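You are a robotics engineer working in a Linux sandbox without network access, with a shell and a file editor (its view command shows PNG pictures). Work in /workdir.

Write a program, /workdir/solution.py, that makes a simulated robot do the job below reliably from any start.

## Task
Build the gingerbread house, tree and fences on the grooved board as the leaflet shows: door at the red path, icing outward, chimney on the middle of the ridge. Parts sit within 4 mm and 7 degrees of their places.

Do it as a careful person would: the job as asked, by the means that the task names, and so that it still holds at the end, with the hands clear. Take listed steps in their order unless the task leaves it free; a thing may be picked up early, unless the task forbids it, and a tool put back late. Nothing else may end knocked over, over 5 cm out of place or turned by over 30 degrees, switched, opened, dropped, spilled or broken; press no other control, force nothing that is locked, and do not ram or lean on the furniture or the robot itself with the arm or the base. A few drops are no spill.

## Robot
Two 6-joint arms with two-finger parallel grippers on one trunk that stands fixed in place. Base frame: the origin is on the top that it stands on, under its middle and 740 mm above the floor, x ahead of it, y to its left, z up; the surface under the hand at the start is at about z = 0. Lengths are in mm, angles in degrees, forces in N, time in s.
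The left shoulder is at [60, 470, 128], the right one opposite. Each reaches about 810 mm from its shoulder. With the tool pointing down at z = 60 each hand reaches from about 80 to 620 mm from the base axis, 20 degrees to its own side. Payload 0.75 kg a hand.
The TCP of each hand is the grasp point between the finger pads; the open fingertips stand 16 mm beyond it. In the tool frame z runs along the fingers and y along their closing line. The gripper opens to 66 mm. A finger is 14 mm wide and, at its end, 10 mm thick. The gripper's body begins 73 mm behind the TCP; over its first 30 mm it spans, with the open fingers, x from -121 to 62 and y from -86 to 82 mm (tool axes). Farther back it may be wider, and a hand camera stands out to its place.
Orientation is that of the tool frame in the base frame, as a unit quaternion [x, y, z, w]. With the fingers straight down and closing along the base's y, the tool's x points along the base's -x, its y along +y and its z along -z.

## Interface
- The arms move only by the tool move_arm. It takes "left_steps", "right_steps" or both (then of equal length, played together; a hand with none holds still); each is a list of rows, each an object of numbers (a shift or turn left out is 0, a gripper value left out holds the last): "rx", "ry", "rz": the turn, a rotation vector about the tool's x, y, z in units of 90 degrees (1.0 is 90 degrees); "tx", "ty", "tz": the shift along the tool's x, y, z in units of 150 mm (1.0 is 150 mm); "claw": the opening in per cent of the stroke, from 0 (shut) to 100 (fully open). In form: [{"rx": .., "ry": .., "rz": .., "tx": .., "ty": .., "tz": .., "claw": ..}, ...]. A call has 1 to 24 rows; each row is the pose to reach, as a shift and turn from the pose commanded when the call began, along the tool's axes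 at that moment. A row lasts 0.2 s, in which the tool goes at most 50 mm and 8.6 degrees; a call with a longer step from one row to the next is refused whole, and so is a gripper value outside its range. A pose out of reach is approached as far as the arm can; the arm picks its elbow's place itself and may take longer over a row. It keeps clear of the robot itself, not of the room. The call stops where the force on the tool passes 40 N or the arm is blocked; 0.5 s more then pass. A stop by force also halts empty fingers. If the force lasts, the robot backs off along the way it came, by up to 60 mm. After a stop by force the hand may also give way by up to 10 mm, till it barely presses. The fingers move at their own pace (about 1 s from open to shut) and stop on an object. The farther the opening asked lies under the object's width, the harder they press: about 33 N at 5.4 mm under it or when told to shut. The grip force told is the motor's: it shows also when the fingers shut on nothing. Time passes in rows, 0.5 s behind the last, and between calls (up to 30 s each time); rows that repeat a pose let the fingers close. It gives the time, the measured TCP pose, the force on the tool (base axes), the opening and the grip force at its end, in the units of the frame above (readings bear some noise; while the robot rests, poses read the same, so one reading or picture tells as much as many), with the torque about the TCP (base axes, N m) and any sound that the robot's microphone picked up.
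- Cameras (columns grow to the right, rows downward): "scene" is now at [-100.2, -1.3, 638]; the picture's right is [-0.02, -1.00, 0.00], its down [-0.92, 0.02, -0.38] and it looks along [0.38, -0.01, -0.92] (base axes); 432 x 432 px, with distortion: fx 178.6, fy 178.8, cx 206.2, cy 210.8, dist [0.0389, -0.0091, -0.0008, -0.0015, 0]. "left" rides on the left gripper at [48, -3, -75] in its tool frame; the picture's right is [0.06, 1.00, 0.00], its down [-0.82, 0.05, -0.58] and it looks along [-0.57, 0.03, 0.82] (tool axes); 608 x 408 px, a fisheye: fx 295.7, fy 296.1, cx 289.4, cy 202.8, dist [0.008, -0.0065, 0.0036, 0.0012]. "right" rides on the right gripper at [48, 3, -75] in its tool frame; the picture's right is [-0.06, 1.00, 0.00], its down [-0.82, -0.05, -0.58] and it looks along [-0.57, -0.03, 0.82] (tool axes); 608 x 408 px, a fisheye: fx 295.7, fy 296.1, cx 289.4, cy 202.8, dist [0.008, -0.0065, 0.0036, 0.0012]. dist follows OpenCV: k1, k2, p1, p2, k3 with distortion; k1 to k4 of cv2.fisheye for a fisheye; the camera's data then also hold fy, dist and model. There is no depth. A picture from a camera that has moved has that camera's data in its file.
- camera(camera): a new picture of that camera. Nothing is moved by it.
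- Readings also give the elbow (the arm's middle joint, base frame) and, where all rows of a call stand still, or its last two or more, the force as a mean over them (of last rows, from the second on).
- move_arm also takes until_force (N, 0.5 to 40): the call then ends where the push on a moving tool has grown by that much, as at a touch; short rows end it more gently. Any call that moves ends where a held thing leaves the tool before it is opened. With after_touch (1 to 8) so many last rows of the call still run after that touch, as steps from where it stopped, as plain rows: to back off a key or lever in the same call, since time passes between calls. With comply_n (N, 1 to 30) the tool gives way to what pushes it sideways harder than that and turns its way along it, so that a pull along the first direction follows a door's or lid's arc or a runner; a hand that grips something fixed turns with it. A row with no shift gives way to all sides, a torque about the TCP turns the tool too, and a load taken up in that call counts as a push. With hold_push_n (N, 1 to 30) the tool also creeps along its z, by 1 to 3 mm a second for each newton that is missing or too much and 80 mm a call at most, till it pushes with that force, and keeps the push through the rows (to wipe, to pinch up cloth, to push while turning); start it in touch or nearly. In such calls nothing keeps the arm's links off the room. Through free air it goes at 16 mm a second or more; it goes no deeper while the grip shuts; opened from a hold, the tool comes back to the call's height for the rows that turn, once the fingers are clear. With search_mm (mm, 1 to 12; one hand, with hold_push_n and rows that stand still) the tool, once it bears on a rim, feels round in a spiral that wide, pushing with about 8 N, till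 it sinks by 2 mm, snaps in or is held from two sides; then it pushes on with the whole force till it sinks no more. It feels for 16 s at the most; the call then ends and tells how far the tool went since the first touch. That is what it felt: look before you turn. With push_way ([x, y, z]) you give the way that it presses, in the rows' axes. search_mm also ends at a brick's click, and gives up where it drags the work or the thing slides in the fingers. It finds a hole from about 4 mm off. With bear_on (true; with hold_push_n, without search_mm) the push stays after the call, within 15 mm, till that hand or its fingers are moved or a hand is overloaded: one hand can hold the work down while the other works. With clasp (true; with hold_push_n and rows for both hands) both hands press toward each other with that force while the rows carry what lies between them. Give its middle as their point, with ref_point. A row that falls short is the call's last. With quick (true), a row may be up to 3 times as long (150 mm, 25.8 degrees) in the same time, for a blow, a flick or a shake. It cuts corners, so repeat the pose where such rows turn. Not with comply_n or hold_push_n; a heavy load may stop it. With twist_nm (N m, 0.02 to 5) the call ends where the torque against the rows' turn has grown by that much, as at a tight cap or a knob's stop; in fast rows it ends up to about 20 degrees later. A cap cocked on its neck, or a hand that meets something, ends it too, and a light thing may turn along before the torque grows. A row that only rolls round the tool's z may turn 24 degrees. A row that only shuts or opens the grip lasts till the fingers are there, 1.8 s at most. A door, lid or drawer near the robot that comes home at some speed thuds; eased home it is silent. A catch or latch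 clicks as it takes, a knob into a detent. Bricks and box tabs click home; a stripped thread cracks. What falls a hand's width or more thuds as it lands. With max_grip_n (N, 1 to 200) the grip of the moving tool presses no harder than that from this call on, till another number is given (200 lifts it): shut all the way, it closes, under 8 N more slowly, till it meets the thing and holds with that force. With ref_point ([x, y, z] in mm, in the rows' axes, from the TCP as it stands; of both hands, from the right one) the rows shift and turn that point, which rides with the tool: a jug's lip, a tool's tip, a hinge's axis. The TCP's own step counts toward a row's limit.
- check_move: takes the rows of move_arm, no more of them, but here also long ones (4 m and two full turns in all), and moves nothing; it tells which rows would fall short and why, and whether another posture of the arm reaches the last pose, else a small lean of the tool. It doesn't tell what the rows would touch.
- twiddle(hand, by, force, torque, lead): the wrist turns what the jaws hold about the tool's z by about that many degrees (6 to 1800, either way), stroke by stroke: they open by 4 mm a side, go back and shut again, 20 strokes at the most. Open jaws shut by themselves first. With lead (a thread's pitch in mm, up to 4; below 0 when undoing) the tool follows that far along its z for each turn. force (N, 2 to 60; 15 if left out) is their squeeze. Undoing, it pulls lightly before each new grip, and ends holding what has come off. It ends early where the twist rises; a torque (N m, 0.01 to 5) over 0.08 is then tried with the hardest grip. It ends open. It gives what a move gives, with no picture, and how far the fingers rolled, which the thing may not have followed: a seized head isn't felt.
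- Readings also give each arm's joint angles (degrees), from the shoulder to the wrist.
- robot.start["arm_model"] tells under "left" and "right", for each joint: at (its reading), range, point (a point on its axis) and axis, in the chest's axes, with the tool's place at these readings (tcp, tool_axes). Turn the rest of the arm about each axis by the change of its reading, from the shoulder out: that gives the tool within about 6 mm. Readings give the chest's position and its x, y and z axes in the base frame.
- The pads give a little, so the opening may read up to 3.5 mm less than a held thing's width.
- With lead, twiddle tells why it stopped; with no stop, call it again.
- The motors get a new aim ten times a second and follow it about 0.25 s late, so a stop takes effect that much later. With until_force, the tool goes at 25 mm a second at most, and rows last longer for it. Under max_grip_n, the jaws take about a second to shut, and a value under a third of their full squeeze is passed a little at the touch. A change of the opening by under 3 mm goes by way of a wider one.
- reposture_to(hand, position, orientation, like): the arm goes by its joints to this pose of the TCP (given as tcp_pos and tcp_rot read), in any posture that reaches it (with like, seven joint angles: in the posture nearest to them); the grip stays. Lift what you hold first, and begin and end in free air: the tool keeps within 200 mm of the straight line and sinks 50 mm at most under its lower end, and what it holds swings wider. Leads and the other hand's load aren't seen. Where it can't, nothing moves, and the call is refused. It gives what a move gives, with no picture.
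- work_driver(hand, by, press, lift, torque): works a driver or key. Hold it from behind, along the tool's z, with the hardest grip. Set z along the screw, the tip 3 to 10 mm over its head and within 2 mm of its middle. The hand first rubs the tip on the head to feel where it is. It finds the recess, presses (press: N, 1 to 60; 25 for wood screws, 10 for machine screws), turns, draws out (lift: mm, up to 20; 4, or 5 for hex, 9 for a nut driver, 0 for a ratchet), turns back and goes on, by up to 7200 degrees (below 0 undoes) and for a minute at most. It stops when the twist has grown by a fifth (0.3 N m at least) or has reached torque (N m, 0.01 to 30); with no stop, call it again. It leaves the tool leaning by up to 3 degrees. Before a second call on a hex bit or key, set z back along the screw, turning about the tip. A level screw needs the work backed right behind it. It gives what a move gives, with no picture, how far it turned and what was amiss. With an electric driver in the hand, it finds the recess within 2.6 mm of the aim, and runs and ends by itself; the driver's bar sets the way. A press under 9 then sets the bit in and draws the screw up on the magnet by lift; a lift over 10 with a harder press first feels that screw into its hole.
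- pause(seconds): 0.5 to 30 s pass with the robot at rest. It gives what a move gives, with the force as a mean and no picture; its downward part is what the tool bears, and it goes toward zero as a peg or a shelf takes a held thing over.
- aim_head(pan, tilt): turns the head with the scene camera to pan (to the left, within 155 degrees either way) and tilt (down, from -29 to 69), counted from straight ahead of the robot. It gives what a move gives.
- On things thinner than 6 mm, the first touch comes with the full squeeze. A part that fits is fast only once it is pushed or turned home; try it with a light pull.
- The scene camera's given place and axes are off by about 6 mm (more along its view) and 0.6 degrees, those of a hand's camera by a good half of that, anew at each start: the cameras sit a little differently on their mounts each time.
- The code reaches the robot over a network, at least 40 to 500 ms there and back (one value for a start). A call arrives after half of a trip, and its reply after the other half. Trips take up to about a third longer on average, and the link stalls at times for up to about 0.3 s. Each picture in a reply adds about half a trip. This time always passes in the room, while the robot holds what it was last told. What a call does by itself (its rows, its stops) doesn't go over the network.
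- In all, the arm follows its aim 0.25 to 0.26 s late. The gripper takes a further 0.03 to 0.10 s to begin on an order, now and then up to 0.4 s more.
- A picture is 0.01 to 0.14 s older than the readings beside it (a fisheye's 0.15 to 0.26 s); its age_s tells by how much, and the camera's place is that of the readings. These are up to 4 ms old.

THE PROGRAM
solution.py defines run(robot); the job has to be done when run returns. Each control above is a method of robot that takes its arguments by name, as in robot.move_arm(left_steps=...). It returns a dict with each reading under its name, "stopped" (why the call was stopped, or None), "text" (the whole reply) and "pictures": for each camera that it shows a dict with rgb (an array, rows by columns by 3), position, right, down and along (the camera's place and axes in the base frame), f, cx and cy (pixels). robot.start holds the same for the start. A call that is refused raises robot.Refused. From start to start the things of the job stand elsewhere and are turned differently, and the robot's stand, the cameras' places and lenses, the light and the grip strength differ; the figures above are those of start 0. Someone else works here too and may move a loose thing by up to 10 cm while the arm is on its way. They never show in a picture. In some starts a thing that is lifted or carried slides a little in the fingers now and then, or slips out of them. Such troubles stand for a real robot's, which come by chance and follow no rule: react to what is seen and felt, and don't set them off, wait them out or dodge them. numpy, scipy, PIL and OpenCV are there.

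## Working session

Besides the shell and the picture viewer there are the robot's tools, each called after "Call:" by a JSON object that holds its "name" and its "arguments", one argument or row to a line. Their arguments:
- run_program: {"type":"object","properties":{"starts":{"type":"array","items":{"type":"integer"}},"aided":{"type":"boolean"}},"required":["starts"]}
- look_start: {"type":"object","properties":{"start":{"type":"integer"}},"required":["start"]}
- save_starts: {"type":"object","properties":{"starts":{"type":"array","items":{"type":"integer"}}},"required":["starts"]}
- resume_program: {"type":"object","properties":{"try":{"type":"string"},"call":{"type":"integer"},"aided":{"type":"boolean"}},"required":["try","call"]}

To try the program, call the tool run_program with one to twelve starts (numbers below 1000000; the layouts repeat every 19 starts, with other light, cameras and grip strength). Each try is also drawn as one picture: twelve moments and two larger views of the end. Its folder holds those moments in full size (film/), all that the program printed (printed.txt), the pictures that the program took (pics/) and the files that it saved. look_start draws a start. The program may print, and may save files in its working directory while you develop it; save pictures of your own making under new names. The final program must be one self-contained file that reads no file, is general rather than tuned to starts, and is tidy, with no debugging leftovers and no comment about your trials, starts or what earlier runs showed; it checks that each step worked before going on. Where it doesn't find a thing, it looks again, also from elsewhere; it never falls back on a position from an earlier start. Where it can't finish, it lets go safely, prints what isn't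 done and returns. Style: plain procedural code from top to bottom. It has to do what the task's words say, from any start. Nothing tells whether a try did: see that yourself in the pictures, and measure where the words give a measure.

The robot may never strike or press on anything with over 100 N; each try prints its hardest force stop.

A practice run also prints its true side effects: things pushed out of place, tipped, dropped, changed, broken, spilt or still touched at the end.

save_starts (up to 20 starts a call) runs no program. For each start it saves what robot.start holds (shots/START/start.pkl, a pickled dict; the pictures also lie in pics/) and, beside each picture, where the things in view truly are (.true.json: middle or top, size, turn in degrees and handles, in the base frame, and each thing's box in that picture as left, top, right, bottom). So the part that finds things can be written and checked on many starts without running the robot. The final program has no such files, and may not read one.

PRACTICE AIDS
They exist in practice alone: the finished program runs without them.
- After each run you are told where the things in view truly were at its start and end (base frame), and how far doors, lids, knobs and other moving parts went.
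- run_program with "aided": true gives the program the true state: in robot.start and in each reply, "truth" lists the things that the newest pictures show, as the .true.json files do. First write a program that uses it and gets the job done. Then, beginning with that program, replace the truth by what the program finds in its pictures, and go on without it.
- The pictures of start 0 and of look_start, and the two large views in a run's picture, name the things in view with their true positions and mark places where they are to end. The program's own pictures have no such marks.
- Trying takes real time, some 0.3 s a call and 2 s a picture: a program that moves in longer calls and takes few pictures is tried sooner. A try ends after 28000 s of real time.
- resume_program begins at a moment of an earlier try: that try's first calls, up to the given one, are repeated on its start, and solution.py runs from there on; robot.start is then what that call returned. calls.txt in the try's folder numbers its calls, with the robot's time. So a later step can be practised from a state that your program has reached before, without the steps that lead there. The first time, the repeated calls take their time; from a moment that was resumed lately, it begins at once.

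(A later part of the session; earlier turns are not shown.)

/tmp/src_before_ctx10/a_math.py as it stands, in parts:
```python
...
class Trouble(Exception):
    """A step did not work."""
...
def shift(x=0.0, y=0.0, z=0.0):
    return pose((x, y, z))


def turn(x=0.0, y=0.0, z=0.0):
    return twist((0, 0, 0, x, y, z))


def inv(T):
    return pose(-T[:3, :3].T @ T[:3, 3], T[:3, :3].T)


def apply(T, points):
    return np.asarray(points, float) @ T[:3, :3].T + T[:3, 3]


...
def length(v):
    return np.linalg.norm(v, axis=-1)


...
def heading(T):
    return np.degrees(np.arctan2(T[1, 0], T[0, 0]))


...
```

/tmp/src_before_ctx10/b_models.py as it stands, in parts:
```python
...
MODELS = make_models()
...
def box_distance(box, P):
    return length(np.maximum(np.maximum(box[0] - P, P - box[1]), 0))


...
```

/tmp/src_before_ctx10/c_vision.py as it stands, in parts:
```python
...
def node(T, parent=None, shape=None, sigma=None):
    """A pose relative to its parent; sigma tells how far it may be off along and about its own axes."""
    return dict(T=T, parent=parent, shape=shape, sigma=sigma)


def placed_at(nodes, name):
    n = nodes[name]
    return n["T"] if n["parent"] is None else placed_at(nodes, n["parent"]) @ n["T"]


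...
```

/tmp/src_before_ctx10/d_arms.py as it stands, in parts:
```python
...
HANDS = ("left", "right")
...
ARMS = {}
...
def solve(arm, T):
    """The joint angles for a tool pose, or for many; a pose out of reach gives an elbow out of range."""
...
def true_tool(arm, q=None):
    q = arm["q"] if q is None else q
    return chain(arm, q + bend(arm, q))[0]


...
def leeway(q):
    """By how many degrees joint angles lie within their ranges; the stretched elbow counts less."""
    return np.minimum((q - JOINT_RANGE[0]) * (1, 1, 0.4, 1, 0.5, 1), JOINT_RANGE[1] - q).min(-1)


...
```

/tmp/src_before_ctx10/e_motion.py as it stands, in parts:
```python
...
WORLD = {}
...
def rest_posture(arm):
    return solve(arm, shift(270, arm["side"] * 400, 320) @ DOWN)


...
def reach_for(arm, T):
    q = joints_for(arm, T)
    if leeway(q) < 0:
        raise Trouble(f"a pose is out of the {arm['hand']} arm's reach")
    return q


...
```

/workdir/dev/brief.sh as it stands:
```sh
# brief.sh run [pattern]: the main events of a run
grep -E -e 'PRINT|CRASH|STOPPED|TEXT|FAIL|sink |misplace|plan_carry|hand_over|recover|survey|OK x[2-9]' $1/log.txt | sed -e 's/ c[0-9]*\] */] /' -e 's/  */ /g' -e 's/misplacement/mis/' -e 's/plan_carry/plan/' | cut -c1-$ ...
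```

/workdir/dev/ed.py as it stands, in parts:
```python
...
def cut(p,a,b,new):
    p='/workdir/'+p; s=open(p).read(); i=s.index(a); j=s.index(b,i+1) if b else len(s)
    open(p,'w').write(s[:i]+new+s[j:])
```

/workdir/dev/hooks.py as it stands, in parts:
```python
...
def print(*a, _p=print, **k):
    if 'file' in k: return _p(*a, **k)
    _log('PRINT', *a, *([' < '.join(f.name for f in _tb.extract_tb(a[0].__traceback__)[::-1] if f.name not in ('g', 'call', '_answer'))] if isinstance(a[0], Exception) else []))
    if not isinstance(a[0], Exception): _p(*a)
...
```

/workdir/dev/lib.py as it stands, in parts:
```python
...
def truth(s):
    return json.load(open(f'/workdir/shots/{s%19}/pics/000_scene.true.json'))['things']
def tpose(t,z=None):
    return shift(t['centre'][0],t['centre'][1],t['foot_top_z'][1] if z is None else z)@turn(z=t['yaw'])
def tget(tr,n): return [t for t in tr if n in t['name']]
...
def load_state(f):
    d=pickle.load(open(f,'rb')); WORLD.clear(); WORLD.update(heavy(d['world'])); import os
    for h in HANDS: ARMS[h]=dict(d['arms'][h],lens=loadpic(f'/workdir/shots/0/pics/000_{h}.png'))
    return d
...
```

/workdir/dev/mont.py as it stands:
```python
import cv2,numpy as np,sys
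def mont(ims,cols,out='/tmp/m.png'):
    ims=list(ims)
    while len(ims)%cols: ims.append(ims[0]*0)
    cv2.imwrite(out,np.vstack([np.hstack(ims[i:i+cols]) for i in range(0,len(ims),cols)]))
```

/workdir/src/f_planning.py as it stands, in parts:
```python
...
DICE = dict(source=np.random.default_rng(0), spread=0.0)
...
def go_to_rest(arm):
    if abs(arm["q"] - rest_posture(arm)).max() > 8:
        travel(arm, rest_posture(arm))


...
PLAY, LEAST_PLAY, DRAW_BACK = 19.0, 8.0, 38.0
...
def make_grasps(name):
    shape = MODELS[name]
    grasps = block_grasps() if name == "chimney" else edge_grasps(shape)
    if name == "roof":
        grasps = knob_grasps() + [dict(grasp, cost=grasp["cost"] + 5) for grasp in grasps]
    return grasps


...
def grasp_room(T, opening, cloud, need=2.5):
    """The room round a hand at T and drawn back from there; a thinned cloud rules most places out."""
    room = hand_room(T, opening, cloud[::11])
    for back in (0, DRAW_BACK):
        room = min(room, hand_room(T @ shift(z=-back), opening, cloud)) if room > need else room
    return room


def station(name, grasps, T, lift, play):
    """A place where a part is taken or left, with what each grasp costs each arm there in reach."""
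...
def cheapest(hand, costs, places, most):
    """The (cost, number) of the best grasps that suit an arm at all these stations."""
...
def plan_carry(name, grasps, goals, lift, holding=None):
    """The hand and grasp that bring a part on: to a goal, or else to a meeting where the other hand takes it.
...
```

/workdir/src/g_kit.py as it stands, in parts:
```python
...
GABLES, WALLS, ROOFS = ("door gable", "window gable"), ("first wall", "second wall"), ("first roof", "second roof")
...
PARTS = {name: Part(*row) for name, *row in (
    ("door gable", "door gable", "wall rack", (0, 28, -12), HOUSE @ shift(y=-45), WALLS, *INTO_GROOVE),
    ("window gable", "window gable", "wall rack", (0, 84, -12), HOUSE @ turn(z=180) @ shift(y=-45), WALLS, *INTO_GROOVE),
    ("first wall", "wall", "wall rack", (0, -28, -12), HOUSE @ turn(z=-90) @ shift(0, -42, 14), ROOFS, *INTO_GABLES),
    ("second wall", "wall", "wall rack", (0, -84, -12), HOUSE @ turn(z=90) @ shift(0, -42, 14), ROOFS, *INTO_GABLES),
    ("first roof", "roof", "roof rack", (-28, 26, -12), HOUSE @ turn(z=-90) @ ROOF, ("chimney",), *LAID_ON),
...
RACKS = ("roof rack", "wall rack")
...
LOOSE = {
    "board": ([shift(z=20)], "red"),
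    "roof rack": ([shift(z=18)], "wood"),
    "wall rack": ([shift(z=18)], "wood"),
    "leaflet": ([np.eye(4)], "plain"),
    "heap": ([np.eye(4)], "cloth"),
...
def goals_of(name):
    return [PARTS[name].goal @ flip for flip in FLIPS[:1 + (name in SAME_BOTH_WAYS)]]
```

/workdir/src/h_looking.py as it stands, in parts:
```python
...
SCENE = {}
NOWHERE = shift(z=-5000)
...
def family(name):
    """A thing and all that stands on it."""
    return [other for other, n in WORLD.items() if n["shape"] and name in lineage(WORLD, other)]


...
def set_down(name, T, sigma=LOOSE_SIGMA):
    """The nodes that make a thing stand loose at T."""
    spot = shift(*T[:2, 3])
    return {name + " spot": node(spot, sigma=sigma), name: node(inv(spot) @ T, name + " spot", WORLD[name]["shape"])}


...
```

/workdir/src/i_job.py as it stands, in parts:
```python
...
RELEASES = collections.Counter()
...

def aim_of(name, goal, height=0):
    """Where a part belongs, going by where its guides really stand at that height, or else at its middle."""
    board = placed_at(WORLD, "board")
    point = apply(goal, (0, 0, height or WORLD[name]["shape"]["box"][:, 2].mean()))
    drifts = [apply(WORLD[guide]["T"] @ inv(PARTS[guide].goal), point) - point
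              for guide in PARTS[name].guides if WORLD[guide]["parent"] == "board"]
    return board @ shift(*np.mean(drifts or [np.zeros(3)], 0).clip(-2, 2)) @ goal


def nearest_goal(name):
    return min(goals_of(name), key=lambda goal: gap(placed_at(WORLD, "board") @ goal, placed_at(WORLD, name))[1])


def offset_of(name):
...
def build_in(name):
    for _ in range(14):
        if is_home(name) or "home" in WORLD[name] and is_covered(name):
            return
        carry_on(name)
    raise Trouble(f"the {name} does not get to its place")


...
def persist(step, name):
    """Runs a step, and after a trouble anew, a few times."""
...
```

```bash
cd /workdir && cat dev/vec.py | head -30; python3 dev/vec.py 028 2>&1 | cut -c1-220; for s in 162 156; do echo == $s; awk '/place (left|right) chimney/{f=1} /pick .* lower tree/{f=0} f' runs/028_start$s/log.txt | sed -e 's/ t[0-9]* c[0-9]*\] */] /' -e 's/  */ /g' -e 's/ bo [0-9]*\/[0-9]*.* |/ |/' | cut -c1-200; done
```

```text
# vec.py run...: true error vectors (part frame / board frame) of roofs and chimney, over time, and the program's estimates
exec(open('/workdir/dev/lib.py').read())
KEY={'roof':'roof panel','chimney':'chimney'}
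for r in sorted(sum((glob.glob(f'runs/{a}*') for a in sys.argv[1:]),[])):
    try: H=[h for h in pickle.load(open(r+'/truths.pkl','rb')) if h[1]]
    except Exception as e: continue
    L=open(r+'/log.txt').read().split('\n'); print(r[5:])
    for name in ('first roof','second roof','chimney'):
        m,_,_,goal,*_=PARTS[name]; E=[]; B=None
        for c,tr in H:
            b=tget(tr,'grooved'); B=tpose(b[0]) if b else B
            if B is None: continue
            G=B@goal; mid=apply(G,MODELS[m]['box'].mean(0))
            for t in tget(tr,KEY[m]):
                e=G[:3,:3].T@(t['centre']-mid)
                if length(e)<9: E.append((c,e))
        if not E: continue
        est=[l.split('deg')[1].strip() for l in L if 'misplacement '+name in l]
        print('  ',name[:6],'true',E[-1][1].round(1),'est',est[-1][:36] if est else '', 'n',len(est))
028_start134
   first  true [ 0.6 -0.2  0.5] est [ 0.3  0.6  0.2 -0.4 -0.2 -0.1] drif n 2
   second true [1.3 0.1 0.7] est [ 0.4  1.3  1.1  0.2  0.1 -0.8] drif n 2
   chimne true [-0.2  0.4  0.3] est [-0.4  0.4  0.2  0.8  0.   0.3] drif n 4
028_start138
   first  true [-2.5  0.5  1. ] est [-0.4  0.8  1.2  0.5  0.1  0.5] drif n 2
   second true [-0.8 -0.4  0.3] est [-1.3  0.2  0.5  0.2  0.2 -0. ] drif n 2
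   chimne true [0.1 0.3 0.3] est [ 0.   1.2  0.8  0.5 -0.6 -0.2] drif n 2
028_start149
   first  true [-0.1 -0.3  0.3] est [-0.9  0.7  1.3  0.5 -0.1  0.5] drif n 2
   second true [0.5 0.4 1. ] est [-0.6  0.4  0.7  0.6 -0.2 -0.2] drif n 2
   chimne true [-1.   0.5  0.3] est [-0.1 -1.4  0.8 -0.5 -0.2  0.3] drif n 2
028_start152
   first  true [-0.2 -0.9 -0.1] est [-0.8  0.7 -0.   0.4  0.   0.4] drif n 2
   second true [0.  0.5 1. ] est [ 1.4  1.8  0.6  0.5 -0.  -0.3] drif n 2
   chimne true [-0.9 -0.4  0.3] est [ 0.5  0.7  0.2  0.5 -0.   0.5] drif n 2
028_start154
   first  true [-0.6  0.1  0.7] est [-0.2  0.7  0.6  0.4 -0.1 -0.1] drif n 2
   second true [ 0.  -0.6  0.2] est [-0.4  0.6  0.3 -0.  -0.1  0.2] drif n 2
   chimne true [ 0.1 -0.1  0.3] est [-0.  -0.2  0.6 -0.7 -0.3  0.2] drif n 2
028_start156
   first  true [-0.1  0.4  0.9] est [-0.1  0.7  0.9  0.5 -0.2  1. ] drif n 2
   second true [ 0.5 -0.6  0.2] est [-0.2  0.4  0.4  0.5 -0.2  0.1] drif n 2
   chimne true [0.7 2.8 0.3] est [ 0.2 -1.6  1.   0.5 -0.6  1. ] drif n 3
028_start159
   first  true [ 0.6 -0.6  0.1] est [ 0.1  1.  -0.2  0.5 -0.  -0.4] drif n 2
   second true [-0.   0.3  0.8] est [ 0.9  0.5 -0.1  0.4 -0.2 -0.4] drif n 3
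   chimne true [-0.6 -1.3  0.3] est [ 0.4 -0.1  0.2  0.4  0.1 -0.1] drif n 2
028_start162
   first  true [0.4 0.3 0.9] est [-0.6  1.1  0.3  0.7  0.2 -0.1] drif n 2
   second true [-0.3 -0.4  0.3] est [ 0.6  0.9 -0.6  0.6 -0.1  0. ] drif n 2
   chimne true [ 0.6 -3.5  0.3] est [-0.4  1.4 -0.  -0.2  0.1 -0.7] drif n 2
== 162
[332] place right chimney
[334] viewpoints left board -> [(1.49, 8.1), (1.66, 8.2), (1.87, 7.7)]
[335] watch_place right chimney -> 2
[337] fit#66 OK x1 r+l ch 162/173 | board spot[ 1.2 -3. -1.6 0.1 0.1 0.4] left[ 0.5 -1.6 1.6 -0. 0.1 0.1] grip[-0.6 0.2 1.9 -0.8 0. -0.2]
[340] fit#67 OK x1 r+l ch 150/166 | board spot[ 2. -0.8 -0.6 0.1 0. 0.2] left[-0.7 0.8 1. -0.1 -0.1 -0.1] grip[ 0.4 -0. -0.4 0.1 -0.1 0.1]
[341] settle 1.3 in 1
[343] fit#68 OK x1 r+l ch 102/122 | board spot[ 0.2 -0. -0.7 0. -0. -0.1] left[ 0.9 0.3 0.5 -0. -0. 0.1] grip[ 0.1 0.3 0.1 0. -0.4 0.3]
[345] settle 0.4 in 2
[346] sink right chimney -> True [ 0.7 0.2 0.5 -0.2 -0.2 -0.2] rocks 0
[348] fit#69 OK x1 r+l ch 86/90 | board spot[-0.7 0.1 -0.7 -0. -0. 0. ] left[ 1.1 -0.4 0.1 -0. 0. 0. ] grip[-0.1 -0.1 0.1 0.1 -0.1 0.1]
[348] misplacement chimney 1.0 mm 0.5 deg [-0. 0.7 0.5 -0.3 -0.3 -0.3] drift [0.5 1.3 0.3]
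[348] let_go right chimney
[350] set_opening right -> 57.0 reads 56.7
[353] fit#70 OK x1 l+r ch 138/161 | board spot[-0.1 0.2 3.4 -0.2 0. 0.1] chimney[-0.4 0.8 -0.4 0.1 0.3 -0.5] right[-4.4 -0.6 1.3 -0.1 -0.2 0. ]
[353] misplacement chimney 1.5 mm 0.7 deg [-0.4 1.4 -0. -0.2 0.1 -0.7] drift [0.5 1.4 0.4]
[353] plan_carry lower tree -> right cost 2.0 goal tcp [ 9.8 0. 36.8] z [ 0.2 0. -1. ]
== 156
[275] place right chimney
[278] viewpoints left board -> [(1.91, 7.6), (1.92, 10.2), (2.12, 8.6)]
[279] watch_place right chimney -> 2
[281] fit#62 OK x1 r+l ch 114/121 | board spot[ 0.2 -2.5 -1.9 0.2 0.2 -0.2] left[-2.2 -0.6 4.1 -0. 0.2 0.3] grip[ 0.5 0.2 0. 1.4 -0. 0.1]
[284] fit#63 OK x1 r+l ch 101/106 | board spot[ 0.7 -0.5 -0.9 0. 0.1 0.1] left[ 0.1 0.6 -0.1 0. -0.1 -0. ] grip[ 0. 0.1 -0.1 -0.2 0.1 0.3]
[285] settle 1.2 in 1
[287] fit#64 OK x1 r+l ch 74/83 | board spot[ 0.4 -0.6 -1.4 -0. 0.1 0. ] left[ 0.7 -0. 1. 0. -0.1 -0. ] grip[-0.1 -0. 0.1 -0.2 0.1 0.4]
[288] settle 0.8 in 1
[290] sink right chimney -> True [ 0.1 -0. 1.1 -0.5 -0.1 -0.3] rocks 0
[292] fit#65 OK x1 r+l ch 51/68 | board spot[-0.6 -0.2 -1.1 -0.1 0.1 0. ] left[ 0.7 -0.3 -0.4 0. -0. 0. ] grip[ 0.5 0.2 -0.3 -0. 0.9 0. ]
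[292] misplacement chimney 1.6 mm 1.2 deg [ 0.8 -0.7 1.5 -0.5 -1.1 -0.3] drift [-0.2 -1.1 -0.5]
[295] fit#66 OK x1 r+l ch 102/109 | board spot[ 0.4 -0.3 -0.9 -0.2 0.1 -0. ] left[-0.6 0.1 0.3 0. 0. 0. ] grip[ 0. -0.3 0.1 0.1 0.3 -0.1]
[297] settle 0.9 in 2
[299] fit#67 OK x1 r+l ch 62/70 | board spot[-0.2 0.3 -1.2 -0.1 0.1 0. ] left[ 0.7 0.2 0.2 0. -0. -0. ] grip[-0.1 0. 0.1 -0.3 -0. 0.1]
[302] settle 0.8 in 3
[304] sink right chimney -> True [ 1.2 -0.3 1.1 0.3 -0.9 -0.4] rocks 0
[306] fit#68 OK x1 r+l ch 56/60 | board spot[-0.1 0.3 -1.4 -0.2 0.1 -0.1] left[ 0.4 -0.2 -0.1 -0. -0. 0.1] grip[ 0.1 0.1 -0.1 0.1 0.1 0. ]
[306] misplacement chimney 1.5 mm 1.1 deg [ 0.8 -0.2 1.5 0.3 -1. -0.3] drift [-0.1 -1.3 -0.6]
[306] let_go right chimney
[308] set_opening right -> 42.6 reads 43.0
[311] fit#69 OK x1 l+r ch 121/138 | board spot[-2.6 1.6 2.2 -0.4 0.4 0.3] chimney[-0.5 -1. -0.4 0.1 0.4 1.3] right[ 3.6 -1.3 -1.7 0.1 -0.1 -0.2]
[311] misplacement chimney 2.1 mm 1.3 deg [ 0.2 -1.6 1. 0.5 -0.6 1. ] drift [-0. -0.8 -0.5]
[311] plan_carry lower tree -> right cost 1.9 goal tcp [10. 0. 45.1] z [ 0. 0. -1.]
```

```bash
cd /workdir && cat > dev/drift.py <<'E'
exec(open('/workdir/dev/lib.py').read())
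import re
KEY={'roof':'roof panel','chimney':'chimney'}
rows={'roof':[],'chimney':[]}
for r in sorted(sum((glob.glob(f'runs/{a}*') for a in sys.argv[1:]),[])):
    try: H=[h for h in pickle.load(open(r+'/truths.pkl','rb')) if h[1]]
    except Exception as e: continue
    L=open(r+'/log.txt').read().split('\n')
    for name in ('first roof','second roof','chimney'):
        m,_,_,goal,*_=PARTS[name]; E=[]; B=None; ax=int(m=='chimney')
        ls=[i for i,l in enumerate(L) if re.search(r'\] let_go \w+ '+name,l)]
        if not ls: continue
        c0=int(L[ls[-1]][1:].split()[0])
        est=lambda ll:[np.array(re.findall(r'-?\d+\.\d*',l.split('deg')[1]),float) for l in ll if 'misplacement '+name in l]
        a,b=est(L[:ls[-1]]),est(L[ls[-1]:])
        if not a or not b: continue
        d=pickle.load(open(sorted(glob.glob(r+'/state0*.pkl'))[-1],'rb'))['world']
        if d[name]['parent']!='board': continue
        sign=np.sign(d[name]['T'][:3,ax]@goal[:3,ax])
        for c,tr in H:
            bb=tget(tr,'grooved'); B=tpose(bb[0]) if bb else B
            if B is None or c<=c0: continue
            G=B@goal; mid=apply(G,MODELS[m]['box'].mean(0))
            for t in tget(tr,KEY[m]):
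                e=G[:3,:3].T@(t['centre']-mid)
                if length(e)<9: E.append(e[ax]*sign)
        if len(E)<4: continue
        rows[m].append((r[5:8]+'_'+r[14:],a[-1][ax],a[-1][6+ax],b[0][ax],b[0][6+ax],np.mean(E[:2]),np.mean(E[-5:])))
for m,R in rows.items():
    X=np.array([r[1:] for r in R]); print(m,len(X),'rms off0 drift0 off1 drift1 true1 trueEnd',np.sqrt((X**2).mean(0)))
    for cols,y in (([0,1],4),([0,1],5),([2,3],4),([2,3],5)):
        c,*_=np.linalg.lstsq(X[:,cols],X[:,y],rcond=None); print('  ',cols,y,c,'res',np.std(X[:,y]-X[:,cols]@c).round(2))
    for r in R:
        if abs(r[-1])>1.7: print('    ',r[0],np.array(r[1:]))
E
python3 dev/drift.py 024 026 027 028
```

```text
roof 58 rms off0 drift0 off1 drift1 true1 trueEnd [0.77 1.05 0.82 0.94 1.45 1.35]
   [0, 1] 4 [0.98 0.98] res 0.66
   [0, 1] 5 [1.09 0.68] res 0.77
   [2, 3] 4 [1.01 1.09] res 0.52
   [2, 3] 5 [1.12 0.7 ] res 0.69
     024_102 [1.2  0.   0.9  0.5  1.58 2.59]
     024_102 [-1.   -0.9  -1.1  -0.8  -2.03 -2.02]
     024_104 [-0.8  -1.   -1.4  -0.5  -2.67 -2.67]
     024_109 [-1.8   0.4  -1.5  -0.1  -1.81 -1.93]
     026_115 [ 1.   -1.2   1.1  -0.8   1.06  1.72]
     026_125 [-1.1  -0.9  -1.   -1.2  -2.81 -2.81]
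     026_126 [-0.7  -2.   -0.6  -2.   -3.   -1.73]
     027_120 [ 0.7  -1.3   0.4  -0.7   0.87  1.98]
     027_136 [ 0.   -1.1  -0.8  -0.2  -0.23 -2.65]
     027_138 [-0.2  -2.   -0.6  -1.6  -2.41 -2.41]
     027_138 [1.3  2.   1.4  2.   3.14 3.14]
     027_145 [-0.9  -0.7  -2.1   0.4  -1.73 -1.73]
     027_149 [ 1.   -0.2   1.3  -0.    1.83  1.83]
     028_138 [-0.8  -1.5  -0.4  -1.2  -1.45 -2.48]
chimney 29 rms off0 drift0 off1 drift1 true1 trueEnd [0.67 0.93 0.9  0.93 1.97 1.49]
   [0, 1] 4 [0.99 1.56] res 0.9
   [0, 1] 5 [0.88 1.05] res 0.77
   [2, 3] 4 [0.92 1.48] res 0.88
   [2, 3] 5 [0.8  0.98] res 0.74
     024_102 [0.3  1.6  0.1  2.   3.31 2.31]
     024_110 [-0.5  -2.   -0.4  -2.   -2.87 -2.37]
     026_113 [1.1  1.   1.8  0.8  2.77 2.77]
     027_138 [-0.7  -2.   -0.9  -2.   -3.27 -2.28]
     027_151 [-1.3  -0.5  -1.5   0.2  -1.76 -2.18]
     028_156 [-0.2  -1.3  -1.6  -0.8  -3.8  -2.81]
     028_162 [0.7  1.3  1.4  1.4  4.49 3.53]
```

```bash
cd /workdir && python3 - <<'E'
exec(open('dev/ed.py').read())
cut('src/i_job.py','def aim_of(','def nearest_goal',
'''def aim_of(name, goal, height=0):
    """Where a part belongs, going by where its guides really stand at that height, or else at its middle.

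    What is only laid on hardly follows the gables' lean along the ridge.
    """
    point = apply(goal, (0, 0, height or WORLD[name]["shape"]["box"][:, 2].mean()))
    drifts = [apply(WORLD[guide]["T"] @ inv(PARTS[guide].goal), point) - point
              for guide in PARTS[name].guides if WORLD[guide]["parent"] == "board"]
    drift = np.mean(drifts or [np.zeros(3)], 0).clip(-2, 2) * (1, 1 if PARTS[name].entries[-1] else 0.3, 1)
    return placed_at(WORLD, "board") @ shift(*drift) @ goal


''')
E
cat dev/plans.py; python3 - <<'E'
import json
for s in range(19):
    T=json.load(open(f'/workdir/shots/{s}/pics/000_scene.true.json'))['things']
    g=lambda n:next((t for t in T if n in t['name']),None)
    print(s,*[ '%s %s %s|'%(n[:4],[int(v) for v in g(n)['centre'][:3 if n=='chimney' else 2]],g(n).get('yaw')) if g(n) else n+' none' for n in ('grooved','wall rack','roof rack','chimney','leaflet','shirt')])
E
```

```text
# plans.py run...: what the planner chooses at each pick of earlier runs, and how well the grasp holds after a slide
exec(open('/workdir/dev/lib.py').read())
def later(name,g,s):
    if g['width']!=THICK: return -1
    P=apply(g['T'],PAD); return inside_outline(WORLD[name]['shape']['prisms'][0],P[:,[0,2]]+(0,s)).mean()
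for r in sorted(sum((glob.glob(f'runs/{a}*') for a in sys.argv[1:]),[])):
    out=[]; seen=set(); t=time.time()
    for l in open(r+'/log.txt'):
        w=l.split()
        if len(w)>4 and w[3]=='pick':
            name=' '.join(w[5:])
            if name in seen or 'roof' in name or name=='chimney': continue
            seen.add(name)
            try: load_state(r+'/state%04d.pkl'%int(w[0][1:]))
            except FileNotFoundError: continue
            try:
                p=plan_carry(name,make_grasps(PARTS[name].model),[placed_at(WORLD,'board')@g for g in goals_of(name)],PARTS[name].clear)
                out.append('%s %s%.1f %.0f%s'%(''.join(x[:2] for x in name.split()),p['hand'][0],p['cost'],10*later(name,p['grasp'],13),'>%.0f'%(10*later(name,p['taken'],13)) if 'taken' in p else ''))
            except Trouble as e: out.append(name+' NONE')
    print(r[5:],' | '.join(out),'%.0fs'%(time.time()-t),flush=True)
0 groo [268, -4] -92.0| wall [258, 280] -82.0| roof [282, -284] -90.0| chim [356, -421, 12] -152.0| leaf [548, -319] -91.0| shir [507, 143] None|
1 groo [282, -43] -170.0| wall [306, 232] -94.0| roof [330, -329] -84.0| chim [405, -470, 19] 60.0| leaf [591, -312] -92.0| shir [557, 93] None|
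2 groo [305, -3] 32.0| wall [360, 272] -81.0| roof [370, -290] -90.0| chim [480, -434, 27] 137.0| leaf [638, -260] -93.0| shir [607, 143] None|
3 groo [295, -67] -97.0| wall [316, 256] -78.0| roof [320, -340] -90.0| chim [366, -477, 27] -90.0| leaf [582, -337] -92.0| shir [557, 93] None|
4 groo [242, 6] -98.0| wall [260, 278] -90.0| roof [272, -325] -94.0| chim [342, -460, 19] -59.0| leaf [539, -293] -85.0| shir [507, 143] None|
5 groo [296, -49] -94.0| wall [315, 223] -82.0| roof [321, -359] -90.0| chim [465, -349, 27] 74.0| leaf [605, -325] -90.0| shir [557, 93] None|
6 groo [302, -41] -173.0| wall [315, 211] -78.0| roof [327, -312] -91.0| chim [405, -462, 27] -158.0| leaf [583, -274] -90.0| shir [557, 93] None|
7 groo [277, -52] 91.0| wall [303, 259] -79.0| roof [333, -328] -89.0| chim [388, -463, 27] -21.0| leaf [581, -294] -86.0| shir [557, 93] None|
8 groo [224, 16] -14.0| wall [266, 254] -86.0| roof [271, -276] -88.0| chim [315, -425, 12] 25.0| leaf [522, -272] -83.0| shir [507, 143] None|
9 groo [232, -8] -71.0| wall [267, 289] -86.0| roof [270, -290] -90.0| chim [393, -426, 27] 76.0| leaf [549, -302] -92.0| shir [507, 143] None|
10 groo [235, -15] 17.0| wall [258, 284] -71.0| roof [279, -295] -91.0| chim [363, -438, 12] 24.0| leaf [528, -270] -94.0| shir [507, 143] None|
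11 groo [207, 8] 84.0| wall [266, 263] -90.0| roof [270, -290] -90.0| chim [406, -375, 27] 25.0| leaf [544, -262] -89.0| shir [507, 143] None|
12 groo [253, -63] -71.0| wall [309, 233] -96.0| roof [330, -346] -93.0| chim [339, -497, 27] -97.0| leaf [568, -363] -90.0| shir [557, 93] None|
13 groo [253, -26] -18.0| wall [317, 246] -80.0| roof [325, -305] -93.0| chim [458, -438, 19] 138.0| leaf [585, -275] -87.0| shir [557, 143] None|
14 groo [334, -37] 8.0| wall [361, 259] -72.0| roof [370, -290] -90.0| chim [457, -444, 27] -43.0| leaf [639, -247] -88.0| shir [607, 143] None|
15 groo [271, -13] -84.0| wall [262, 267] -86.0| roof [271, -298] -91.0| chim [418, -375, 27] -85.0| leaf [549, -293] -91.0| shir [507, 143] None|
16 groo [297, -57] -64.0| wall [309, 221] -92.0| roof [320, -340] -90.0| chim [483, -355, 27] -95.0| leaf [605, -325] -90.0| shir [557, 93] None|
17 groo [207, -13] -79.0| wall [212, 267] -98.0| roof [220, -290] -90.0| chim [363, -395, 27] -168.0| leaf [505, -275] -90.0| shir [457, 143] None|
18 groo [248, -14] -172.0| wall [263, 213] -94.0| roof [273, -312] -92.0| chim [288, -472, 27] 39.0| leaf [524, -297] -89.0| shir [507, 93] None|
```

```bash
cd /workdir && cat > dev/dry.py <<'E'
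# dry.py first last: dry runs (ideal arms, ideal sight) on random layouts like the practice ones
exec(open('/workdir/dev/lib.py').read())
import traceback
class R: Refused=type('Refused',(Exception,),{})
LOG=[]; W={}
def sync(arm): WORLD[arm['hand']]=node(true_tool(arm)); arm['command']=arm['q']
def follow(arm,path): arm['q']=np.array(path[-1]); sync(arm)
def step_joints(arm,step):
    if leeway(arm['q']+step)<-1: raise Trouble('step out of reach')
    arm['q']=arm['q']+step; sync(arm)
def send(arm,commands,opening=None):
    if opening is not None: arm['shut']=opening==0; arm['opening']=min(opening,66) if opening else W['w']
def take_control(arm): pass
def survey(names): pass
def observe(arms,tracked,rivals=()):
    for n in tracked: WORLD[n].update(matched=100,shown=100)
def refind(arm,name,sigma):
    WORLD[name+' spot']['doubt']=0; observe([],family(name)); return WORLD
def settle(arm,T,points,tol,most=9): arm['q']=reach_for(arm,T); sync(arm); return 0
_grip=grip
def grip(arm,name,grasp,play=PLAY): W['w']=grasp['width']; return _grip(arm,name,grasp,play)
_ho=hand_over
def hand_over(g,name,*a): LOG.append('H'); return _ho(g,name,*a)
_wp=watch_place
def watch_place(arm,name,goal):
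    r=_wp(arm,name,goal)
    if len(r)<2: LOG.append('nowatch '+name)
    return r
_print=print
def print(*a):
    e=a[0]; LOG.append(str(e)+('<'+'<'.join(f.name for f in traceback.extract_tb(e.__traceback__)[::-1][:4]) if isinstance(e,Exception) else ''))
def layout(seed):
    g=np.random.default_rng(seed); U=g.uniform; RELEASES.clear(); DICE['source']=np.random.default_rng(0)
    load_state(sorted(glob.glob('/workdir/runs/028_start152/state0*.pkl'))[0]); SCENE['robot']=R
    S=np.array([g.choice([457,507,507,557,557,607]),g.choice([93,143])])
    while True:
        L={'board':(U(-306,-232),U(-172,-105),20,U(-180,180)),'wall rack':(U(-255,-240),U(103,166),18,U(-100,-70)),'roof rack':(U(-238,-226),U(-453,-403),18,U(-96,-83)),
           'leaflet':(U(14,48),U(-456,-367),0,U(-95,-83)),'heap':(0,0,0,0)}
        for n,(x,y,z,a) in L.items(): WORLD.update(set_down(n,shift(S[0]+x,S[1]+y,z)@turn(z=a)))
        WORLD.update(set_down('chimney',shift(S[0]+U(-220,-70),S[1]+U(-615,-440))@turn(z=U(0,360))@LOOSE['chimney'][0][g.choice([0,0,0,1,2])]))
        def apart(a,b): return box_distance(WORLD[a]['shape']['box'],apply(inv(placed_at(WORLD,a))@placed_at(WORLD,b),WORLD[b]['shape']['points'])).min()
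        if min(apart('board',r) for r in RACKS)>12 and apart('roof rack','chimney')>20 and apart('leaflet','chimney')>14 and placed_at(WORLD,'chimney')[1,3]>-500 and placed_at(WORLD,'board')[0,3]>200: break
    for arm in ARMS.values():
        arm['errors']=arm['errors'].copy(); arm['errors'][:6]=g.normal(0,1.5,6); arm.update(q=rest_posture(arm),opening=66,shut=False); sync(arm)
    return 'S%s '%S+' '.join('%s%s%.0f'%(n[:2],placed_at(WORLD,n)[:3,3].round().astype(int),heading(placed_at(WORLD,n))) for n in ('board','chimney'))
def dry(seed):
    LOG.clear(); t=time.time(); s=layout(seed)
    try:
        for name in PARTS: persist(build_in,name)
        persist(inspect,'board'); persist(lambda _:[go_to_rest(a) for a in ARMS.values()],'board'); res='ok'
    except Exception as e: res='FAIL %s %r'%(name,e)
    _print(seed,s,res,'H%d'%LOG.count('H'),'%.0fs'%(time.time()-t),[(k,v) for k,v in collections.Counter(LOG).items() if k!='H'],flush=True)
if __name__=='__main__':
    for seed in (range(int(sys.argv[1]),int(sys.argv[2])) if len(sys.argv)==3 and sys.argv[2]!='-' else [int(a) for a in sys.argv[1:] if a!='-']): dry(seed)
E
export OMP_NUM_THREADS=1 OPENBLAS_NUM_THREADS=1; timeout 560 python3 dev/dry.py 0 2 2>&1 | cut -c1-400 & timeout 560 python3 dev/dry.py 2 4 2>&1 | cut -c1-400; wait
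```

```text
0 S[607 143] bo[307  27  20]103 ch[ 448 -437   11]33 ok H6 228s []
1 S[507 143] bo[220  -1  20]-142 ch[ 369 -438    0]-1 ok H0 157s []
2 S[607  93] bo[330 -54  20]8 ch[ 396 -485   18]-157 ok H0 213s []
3 S[557  93] bo[307 -74  20]166 ch[ 461 -491   11]-42 FAIL chimney Trouble('giving up after 6 attempts') H6 214s [('no grasp brings the chimney to its place<plan_carry<carry_on<build_in<persist', 6)]
```

```bash
cd /workdir && export OMP_NUM_THREADS=1 OPENBLAS_NUM_THREADS=1; nohup python3 dev/dry.py 4 30 > /tmp/dry1.log 2>&1 &
cd /workdir && cat > dev/drych.py <<'E'
__name__='x'
exec(open('/workdir/dev/dry.py').read())
def built(seed,upto='chimney'):
    s=layout(seed)
    for n,p in PARTS.items():
        if n==upto: break
        WORLD[n]=dict(node(p.goal,'board',WORLD[n]['shape']),home=p.goal,done=True)
    return s
def near(a,b): return box_distance(WORLD[a]['shape']['box'],apply(inv(placed_at(WORLD,a))@placed_at(WORLD,b),WORLD[b]['shape']['points'])).min()
if sys.argv[0].endswith('drych.py'):
  for seed in range(int(sys.argv[1]),int(sys.argv[2])):
    s=built(seed); t=time.time()
    try:
        p=plan_carry('chimney',make_grasps('chimney'),[placed_at(WORLD,'board')@g for g in goals_of('chimney')],36); r='%.1f%s'%(p['cost'],'' if 'goal' in p else 'H')
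    except Trouble as e: r='NONE'
    if r=='NONE' or p['cost']>7: _print(seed,s,r,'rack %.0f leaflet %.0f'%(near('roof rack','chimney'),near('leaflet','chimney')),'%.0fs'%(time.time()-t),flush=True)
E
export OMP_NUM_THREADS=1 OPENBLAS_NUM_THREADS=1; timeout 500 python3 dev/drych.py 0 100
```

```text
3 S[557  93] bo[307 -74  20]166 ch[ 461 -491   11]-42 NONE rack 50 leaflet 23 10s
12 S[557  93] bo[265 -71  20]-3 ch[ 369 -497   18]-130 NONE rack 63 leaflet 113 9s
35 S[457  93] bo[224 -73  20]-9 ch[ 244 -486   11]-94 NONE rack 28 leaflet 127 10s
42 S[457 143] bo[223  25  20]101 ch[ 277 -448   18]172 NONE rack 44 leaflet 118 10s
55 S[607 143] bo[365 -14  20]-97 ch[ 438 -458   18]-10 NONE rack 41 leaflet 27 9s
57 S[457 143] bo[223   4  20]-109 ch[ 338 -443   18]-137 NONE rack 52 leaflet 17 8s
67 S[557  93] bo[270 -55  20]6 ch[ 378 -495   18]-94 NONE rack 79 leaflet 105 9s
```

```bash
cd /workdir && cat > /tmp/why.py <<'E'
exec(open('/workdir/dev/drych.py').read())
for seed in (3,12,35,42,55,57,67):
    s=built(seed); G=make_grasps('chimney'); costs=np.array([g['cost'] for g in G])
    src=station('chimney',G,placed_at(WORLD,'chimney'),30,PLAY); tg=[station('chimney',G,placed_at(WORLD,'board')@g,36,LEAST_PLAY) for g in goals_of('chimney')]
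    def desc(ids): 
        return sorted({(int(G[i]['width']),int(round(np.degrees(np.arctan2(G[i]['T'][0 if G[i]['width']<30 else 1,2],-G[i]['T'][2,2]))))) for i in ids})
    a=[i for c,i in cheapest('right',costs,[src],1000)]
    _print(seed,s,'\n  pick',desc(a),len(a),'reach only',np.isfinite(src['reach']['right']).sum())
    for h in HANDS: _print('  put',h,[ (w,min(t for ww,t in d if ww==w),max(t for ww,t in d if ww==w)) for t_ in tg for d in [desc([i for c,i in cheapest(h,costs,[t_],1000)])] for w in {w for w,_ in d}])
E
export OMP_NUM_THREADS=1 OPENBLAS_NUM_THREADS=1; python3 /tmp/why.py; cat /tmp/dry1.log | cut -c1-300
```

```text
3 S[557  93] bo[307 -74  20]166 ch[ 461 -491   11]-42 
  pick [(38, -100), (38, -90), (38, -80)] 15 reach only 288
  put left [(38, 40, 100), (23, -100, -50), (38, -100, -40), (23, 50, 100)]
  put right [(38, -80, 10), (23, -100, 30), (38, -10, 80), (23, -30, 100)]
12 S[557  93] bo[265 -71  20]-3 ch[ 369 -497   18]-130 
  pick [(23, 80), (23, 90), (23, 100)] 31 reach only 150
  put left [(38, -70, -10), (23, 10, 70), (38, 10, 70), (23, -70, -10)]
  put right [(38, -10, 70), (23, -40, 70), (38, -70, 10), (23, -70, 40)]
35 S[457  93] bo[224 -73  20]-9 ch[ 244 -486   11]-94 
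  pick [(38, -100)] 6 reach only 132
  put left [(38, -70, 0), (23, 0, 60), (38, 0, 70), (23, -60, 0)]
  put right [(38, -10, 50), (23, -70, 60), (38, -50, 10), (23, -60, 70)]
42 S[457 143] bo[223  25  20]101 ch[ 277 -448   18]172 
  pick [(23, 90), (23, 100)] 24 reach only 204
  put left [(38, -60, 70), (23, -50, 0), (38, -70, 60), (23, 0, 50)]
  put right [(38, -60, 30), (23, -10, 80), (38, -30, 60), (23, -80, 10)]
55 S[607 143] bo[365 -14  20]-97 ch[ 438 -458   18]-10 
  pick [(23, 100)] 24 reach only 213
  put left [(38, 10, 100), (23, 10, 100), (38, -100, -10), (23, -100, -10)]
  put right [(38, 40, 100), (23, -80, -20), (38, -100, -40), (23, 20, 80)]
57 S[457 143] bo[223   4  20]-109 ch[ 338 -443   18]-137 
  pick [(23, 60), (23, 70), (23, 80), (23, 90), (23, 100)] 90 reach only 228
  put left [(38, -10, 100), (23, -10, 100), (38, -100, 10), (23, -100, 10)]
  put right [(38, 30, 100), (23, -50, -10), (38, -100, -30), (23, 10, 50)]
67 S[557  93] bo[270 -55  20]6 ch[ 378 -495   18]-94 
  pick [(23, 80), (23, 90), (23, 100)] 28 reach only 200
  put left [(38, -50, 0), (23, 0, 70), (38, 0, 50), (23, -70, 0)]
  put right [(38, -10, 80), (23, -20, 70), (38, -80, 10), (23, -70, 20)]
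4 S[557 143] bo[280  -8  20]111 ch[ 413 -460    0]-108 ok H3 166s []
5 S[557 143] bo[254   7  20]-8 ch[ 429 -429    0]-161 ok H0 106s []
6 S[507 143] bo[260  27  20]-146 ch[ 396 -463   11]15 ok H0 125s []
7 S[607 143] bo[348 -17  20]-158 ch[ 524 -464   11]11 FAIL first wall Trouble('giving up after 6 attempts') H1 33s [('no grasp brings the first wall to its place<plan_carry<carry_on<build_in<persist', 6)]
8 S[557  93] bo[274 -72  20]-14 ch[ 436 -475    0]59 ok H0 66s []
9 S[507 143] bo[238   9  20]23 ch[ 414 -365    0]-64 ok H0 101s []
10 S[557 143] bo[275 -17  20]-72 ch[ 456 -464    0]-135 ok H0 87s []
```

```bash
cd /workdir && cat > /tmp/why.py <<'E'
exec(open('/workdir/dev/drych.py').read())
seed=int(sys.argv[1]); name=sys.argv[2]
s=built(seed,name); _print(s)
_pc,_pr,_me=plan_carry,plan_relay,meeting
def meeting(*a):
    r=_me(*a); W['m']=W.get('m',0)+1; return r
def plan_relay(name,grasps,givers,takers,least):
    W['m']=0; r=_pr(name,grasps,givers,takers,least); _print('   relay',collections.Counter(g[1] for g in givers),collections.Counter(g[1] for g in takers),'meetings tried',W['m'],bool(r)); return r
def plan_carry(*a):
    p=_pc(*a); _print(p['hand'],round(p['cost'],1),p['grasp']['T'][:3,3],p['grasp']['T'][:3,2],p['grasp']['T'][:3,0],*([p['taken']['T'][:3,3],p['taken']['T'][:3,2],p['taken']['T'][:3,0]] if 'taken' in p else [])); return p
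build_in(name)
E
export OMP_NUM_THREADS=1 OPENBLAS_NUM_THREADS=1; python3 /tmp/why.py 7 "first wall" 2>&1 | grep -v '^  File\|^    [a-z~^]\|^     ' | cut -c1-220; tail -n +8 /tmp/dry1.log | cut -c1-300
```

```text
S[607 143] bo[348 -17  20]-158 ch[ 524 -464   11]11
   relay Counter({'left': 400}) Counter() meetings tried 0 False
Traceback (most recent call last):
x.Trouble: no grasp brings the first wall to its place
11 S[457  93] bo[211 -41  20]-136 ch[ 263 -479    0]-131 ok H1 135s []
12 S[557  93] bo[265 -71  20]-3 ch[ 369 -497   18]-130 FAIL chimney Trouble('giving up after 6 attempts') H0 79s [('no grasp brings the chimney to its place<plan_carry<carry_on<build_in<persist', 6)]
13 S[607 143] bo[310  26  20]-1 ch[ 405 -433    0]-162 ok H3 83s []
14 S[457 143] bo[209  29  20]50 ch[ 346 -440    0]-140 ok H4 114s []
15 S[607 143] bo[361  -6  20]-164 ch[ 528 -469    0]-40 FAIL first wall Trouble('giving up after 6 attempts') H1 35s [('no grasp brings the first wall to its place<plan_carry<carry_on<build_in<persist', 6)]
16 S[557 143] bo[263  -3  20]-80 ch[ 424 -459   11]-97 ok H0 81s []
17 S[557 143] bo[299  28  20]-30 ch[ 430 -429    0]159 ok H3 79s []
18 S[607  93] bo[367 -59  20]14 ch[ 506 -405    0]-75 ok H3 95s []
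```

```bash
cd /workdir && cat > /tmp/why2.py <<'E'
exec(open('/workdir/dev/drych.py').read())
def best(name):
    G=make_grasps(PARTS[name].model); out=[]
    for goal in goals_of(name)[:1]:
        T=placed_at(WORLD,'board')@goal; st=station(name,G,T,PARTS[name].clear,LEAST_PLAY)
        for h,arm in ARMS.items():
            Q=[solve(arm,U)-arm['errors'][:6] for U in (st['tools'],st['tools']@shift(z=-DRAW_BACK),shift(z=PARTS[name].clear)@st['tools'])]
            sp=np.array([leeway(q) for q in Q]); m=sp.min(0)
            for i in np.argsort(-m):
                if m[i]<-40: out.append((h,'none')); break
                if grasp_room(st['tools'][i],st['openings'][i],st['near'])>2.4:
                    k=sp[:,i].argmin(); out.append((h,sp[:,i].round().tolist(),Q[k][i].round().tolist(),G[i]['T'][:3,3].round().tolist(),G[i]['T'][:3,2].round(2).tolist())); break
    return T[:3,3].round(),out
for seed in map(int,sys.argv[1:]):
    _print(built(seed,'first wall'),best('first wall'))
E
export OMP_NUM_THREADS=1 OPENBLAS_NUM_THREADS=1; python3 /tmp/why2.py 7 15 2>&1 | cut -c1-400; cat > /tmp/why3.py <<'E'
sys_argv=None
import sys; sys.argv=sys.argv[:1]
exec(open('/tmp/why2.py').read())
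for s in range(19):
    built(0,'first wall'); WORLD.update(set_down('board',tpose(tget(truth(s),'grooved')[0],20)))
    for n in RACKS+('heap','leaflet','chimney'): WORLD.update(set_down(n,NOWHERE))
    for a in ARMS.values(): a['errors'][:]=0
    r=[best(n) for n in WALLS]
    _print(s,[(p[:2].tolist(),max(min(o[1]) for o in out if o[1]!='none')) for p,out in r])
E
python3 /tmp/why3.py
```

```text
S[607 143] bo[348 -17  20]-158 ch[ 524 -464   11]11 (array([433.,  -9.,  20.]), [('left', [0.0, -26.0, -26.0], [52.0, 92.0, -48.0, 2.0, 124.0, 167.0], [-19.0, 0.0, 35.0], [-0.17, 0.0, -0.98]), ('right', [21.0, 21.0, 19.0], [30.0, 37.0, 65.0, 62.0, 77.0, -101.0], [-57.0, 0.0, 35.0], [0.87, 0.0, -0.5])])
S[607 143] bo[361  -6  20]-164 ch[ 528 -469    0]-40 (array([447.,  -7.,  20.]), [('left', [10.0, 11.0, 10.0], [36.0, 17.0, 98.0, 78.0, 31.0, -94.0], [57.0, 0.0, 35.0], [-0.87, 0.0, -0.5]), ('right', [6.0, 5.0, -26.0], [49.0, 85.0, -47.0, 20.0, 129.0, -44.0], [21.0, 0.0, 56.0], [0.34, 0.0, -0.94])])
0 [([296.0, 77.0], 25.0), ([293.0, -7.0], 17.0)]
1 [([367.0, -53.0], 20.0), ([284.0, -68.0], 24.0)]
2 [([222.0, -25.0], 23.0), ([293.0, 19.0], 20.0)]
3 [([330.0, 11.0], 17.0), ([320.0, -72.0], 24.0)]
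4 [([278.0, 84.0], 26.0), ([266.0, 1.0], 19.0)]
5 [([327.0, 31.0], 19.0), ([321.0, -53.0], 22.0)]
6 [([386.0, -56.0], 19.0), ([303.0, -66.0], 24.0)]
7 [([253.0, -134.0], 29.0), ([252.0, -50.0], 25.0)]
8 [([150.0, 60.0], 27.0), ([232.0, 40.0], 24.0)]
9 [([229.0, 78.0], 27.0), ([256.0, -2.0], 21.0)]
10 [([149.0, -15.0], 24.0), ([230.0, 9.0], 22.0)]
11 [([174.0, -71.0], 28.0), ([182.0, 13.0], 23.0)]
12 [([250.0, 23.0], 21.0), ([277.0, -57.0], 24.0)]
13 [([183.0, 23.0], 24.0), ([263.0, -3.0], 20.0)]
14 [([249.0, -24.0], 23.0), ([333.0, -12.0], 18.0)]
15 [([287.0, 71.0], 25.0), ([296.0, -12.0], 19.0)]
16 [([284.0, 28.0], 19.0), ([320.0, -48.0], 21.0)]
17 [([216.0, 72.0], 27.0), ([232.0, -10.0], 22.0)]
18 [([333.0, -27.0], 20.0), ([249.0, -39.0], 24.0)]
```

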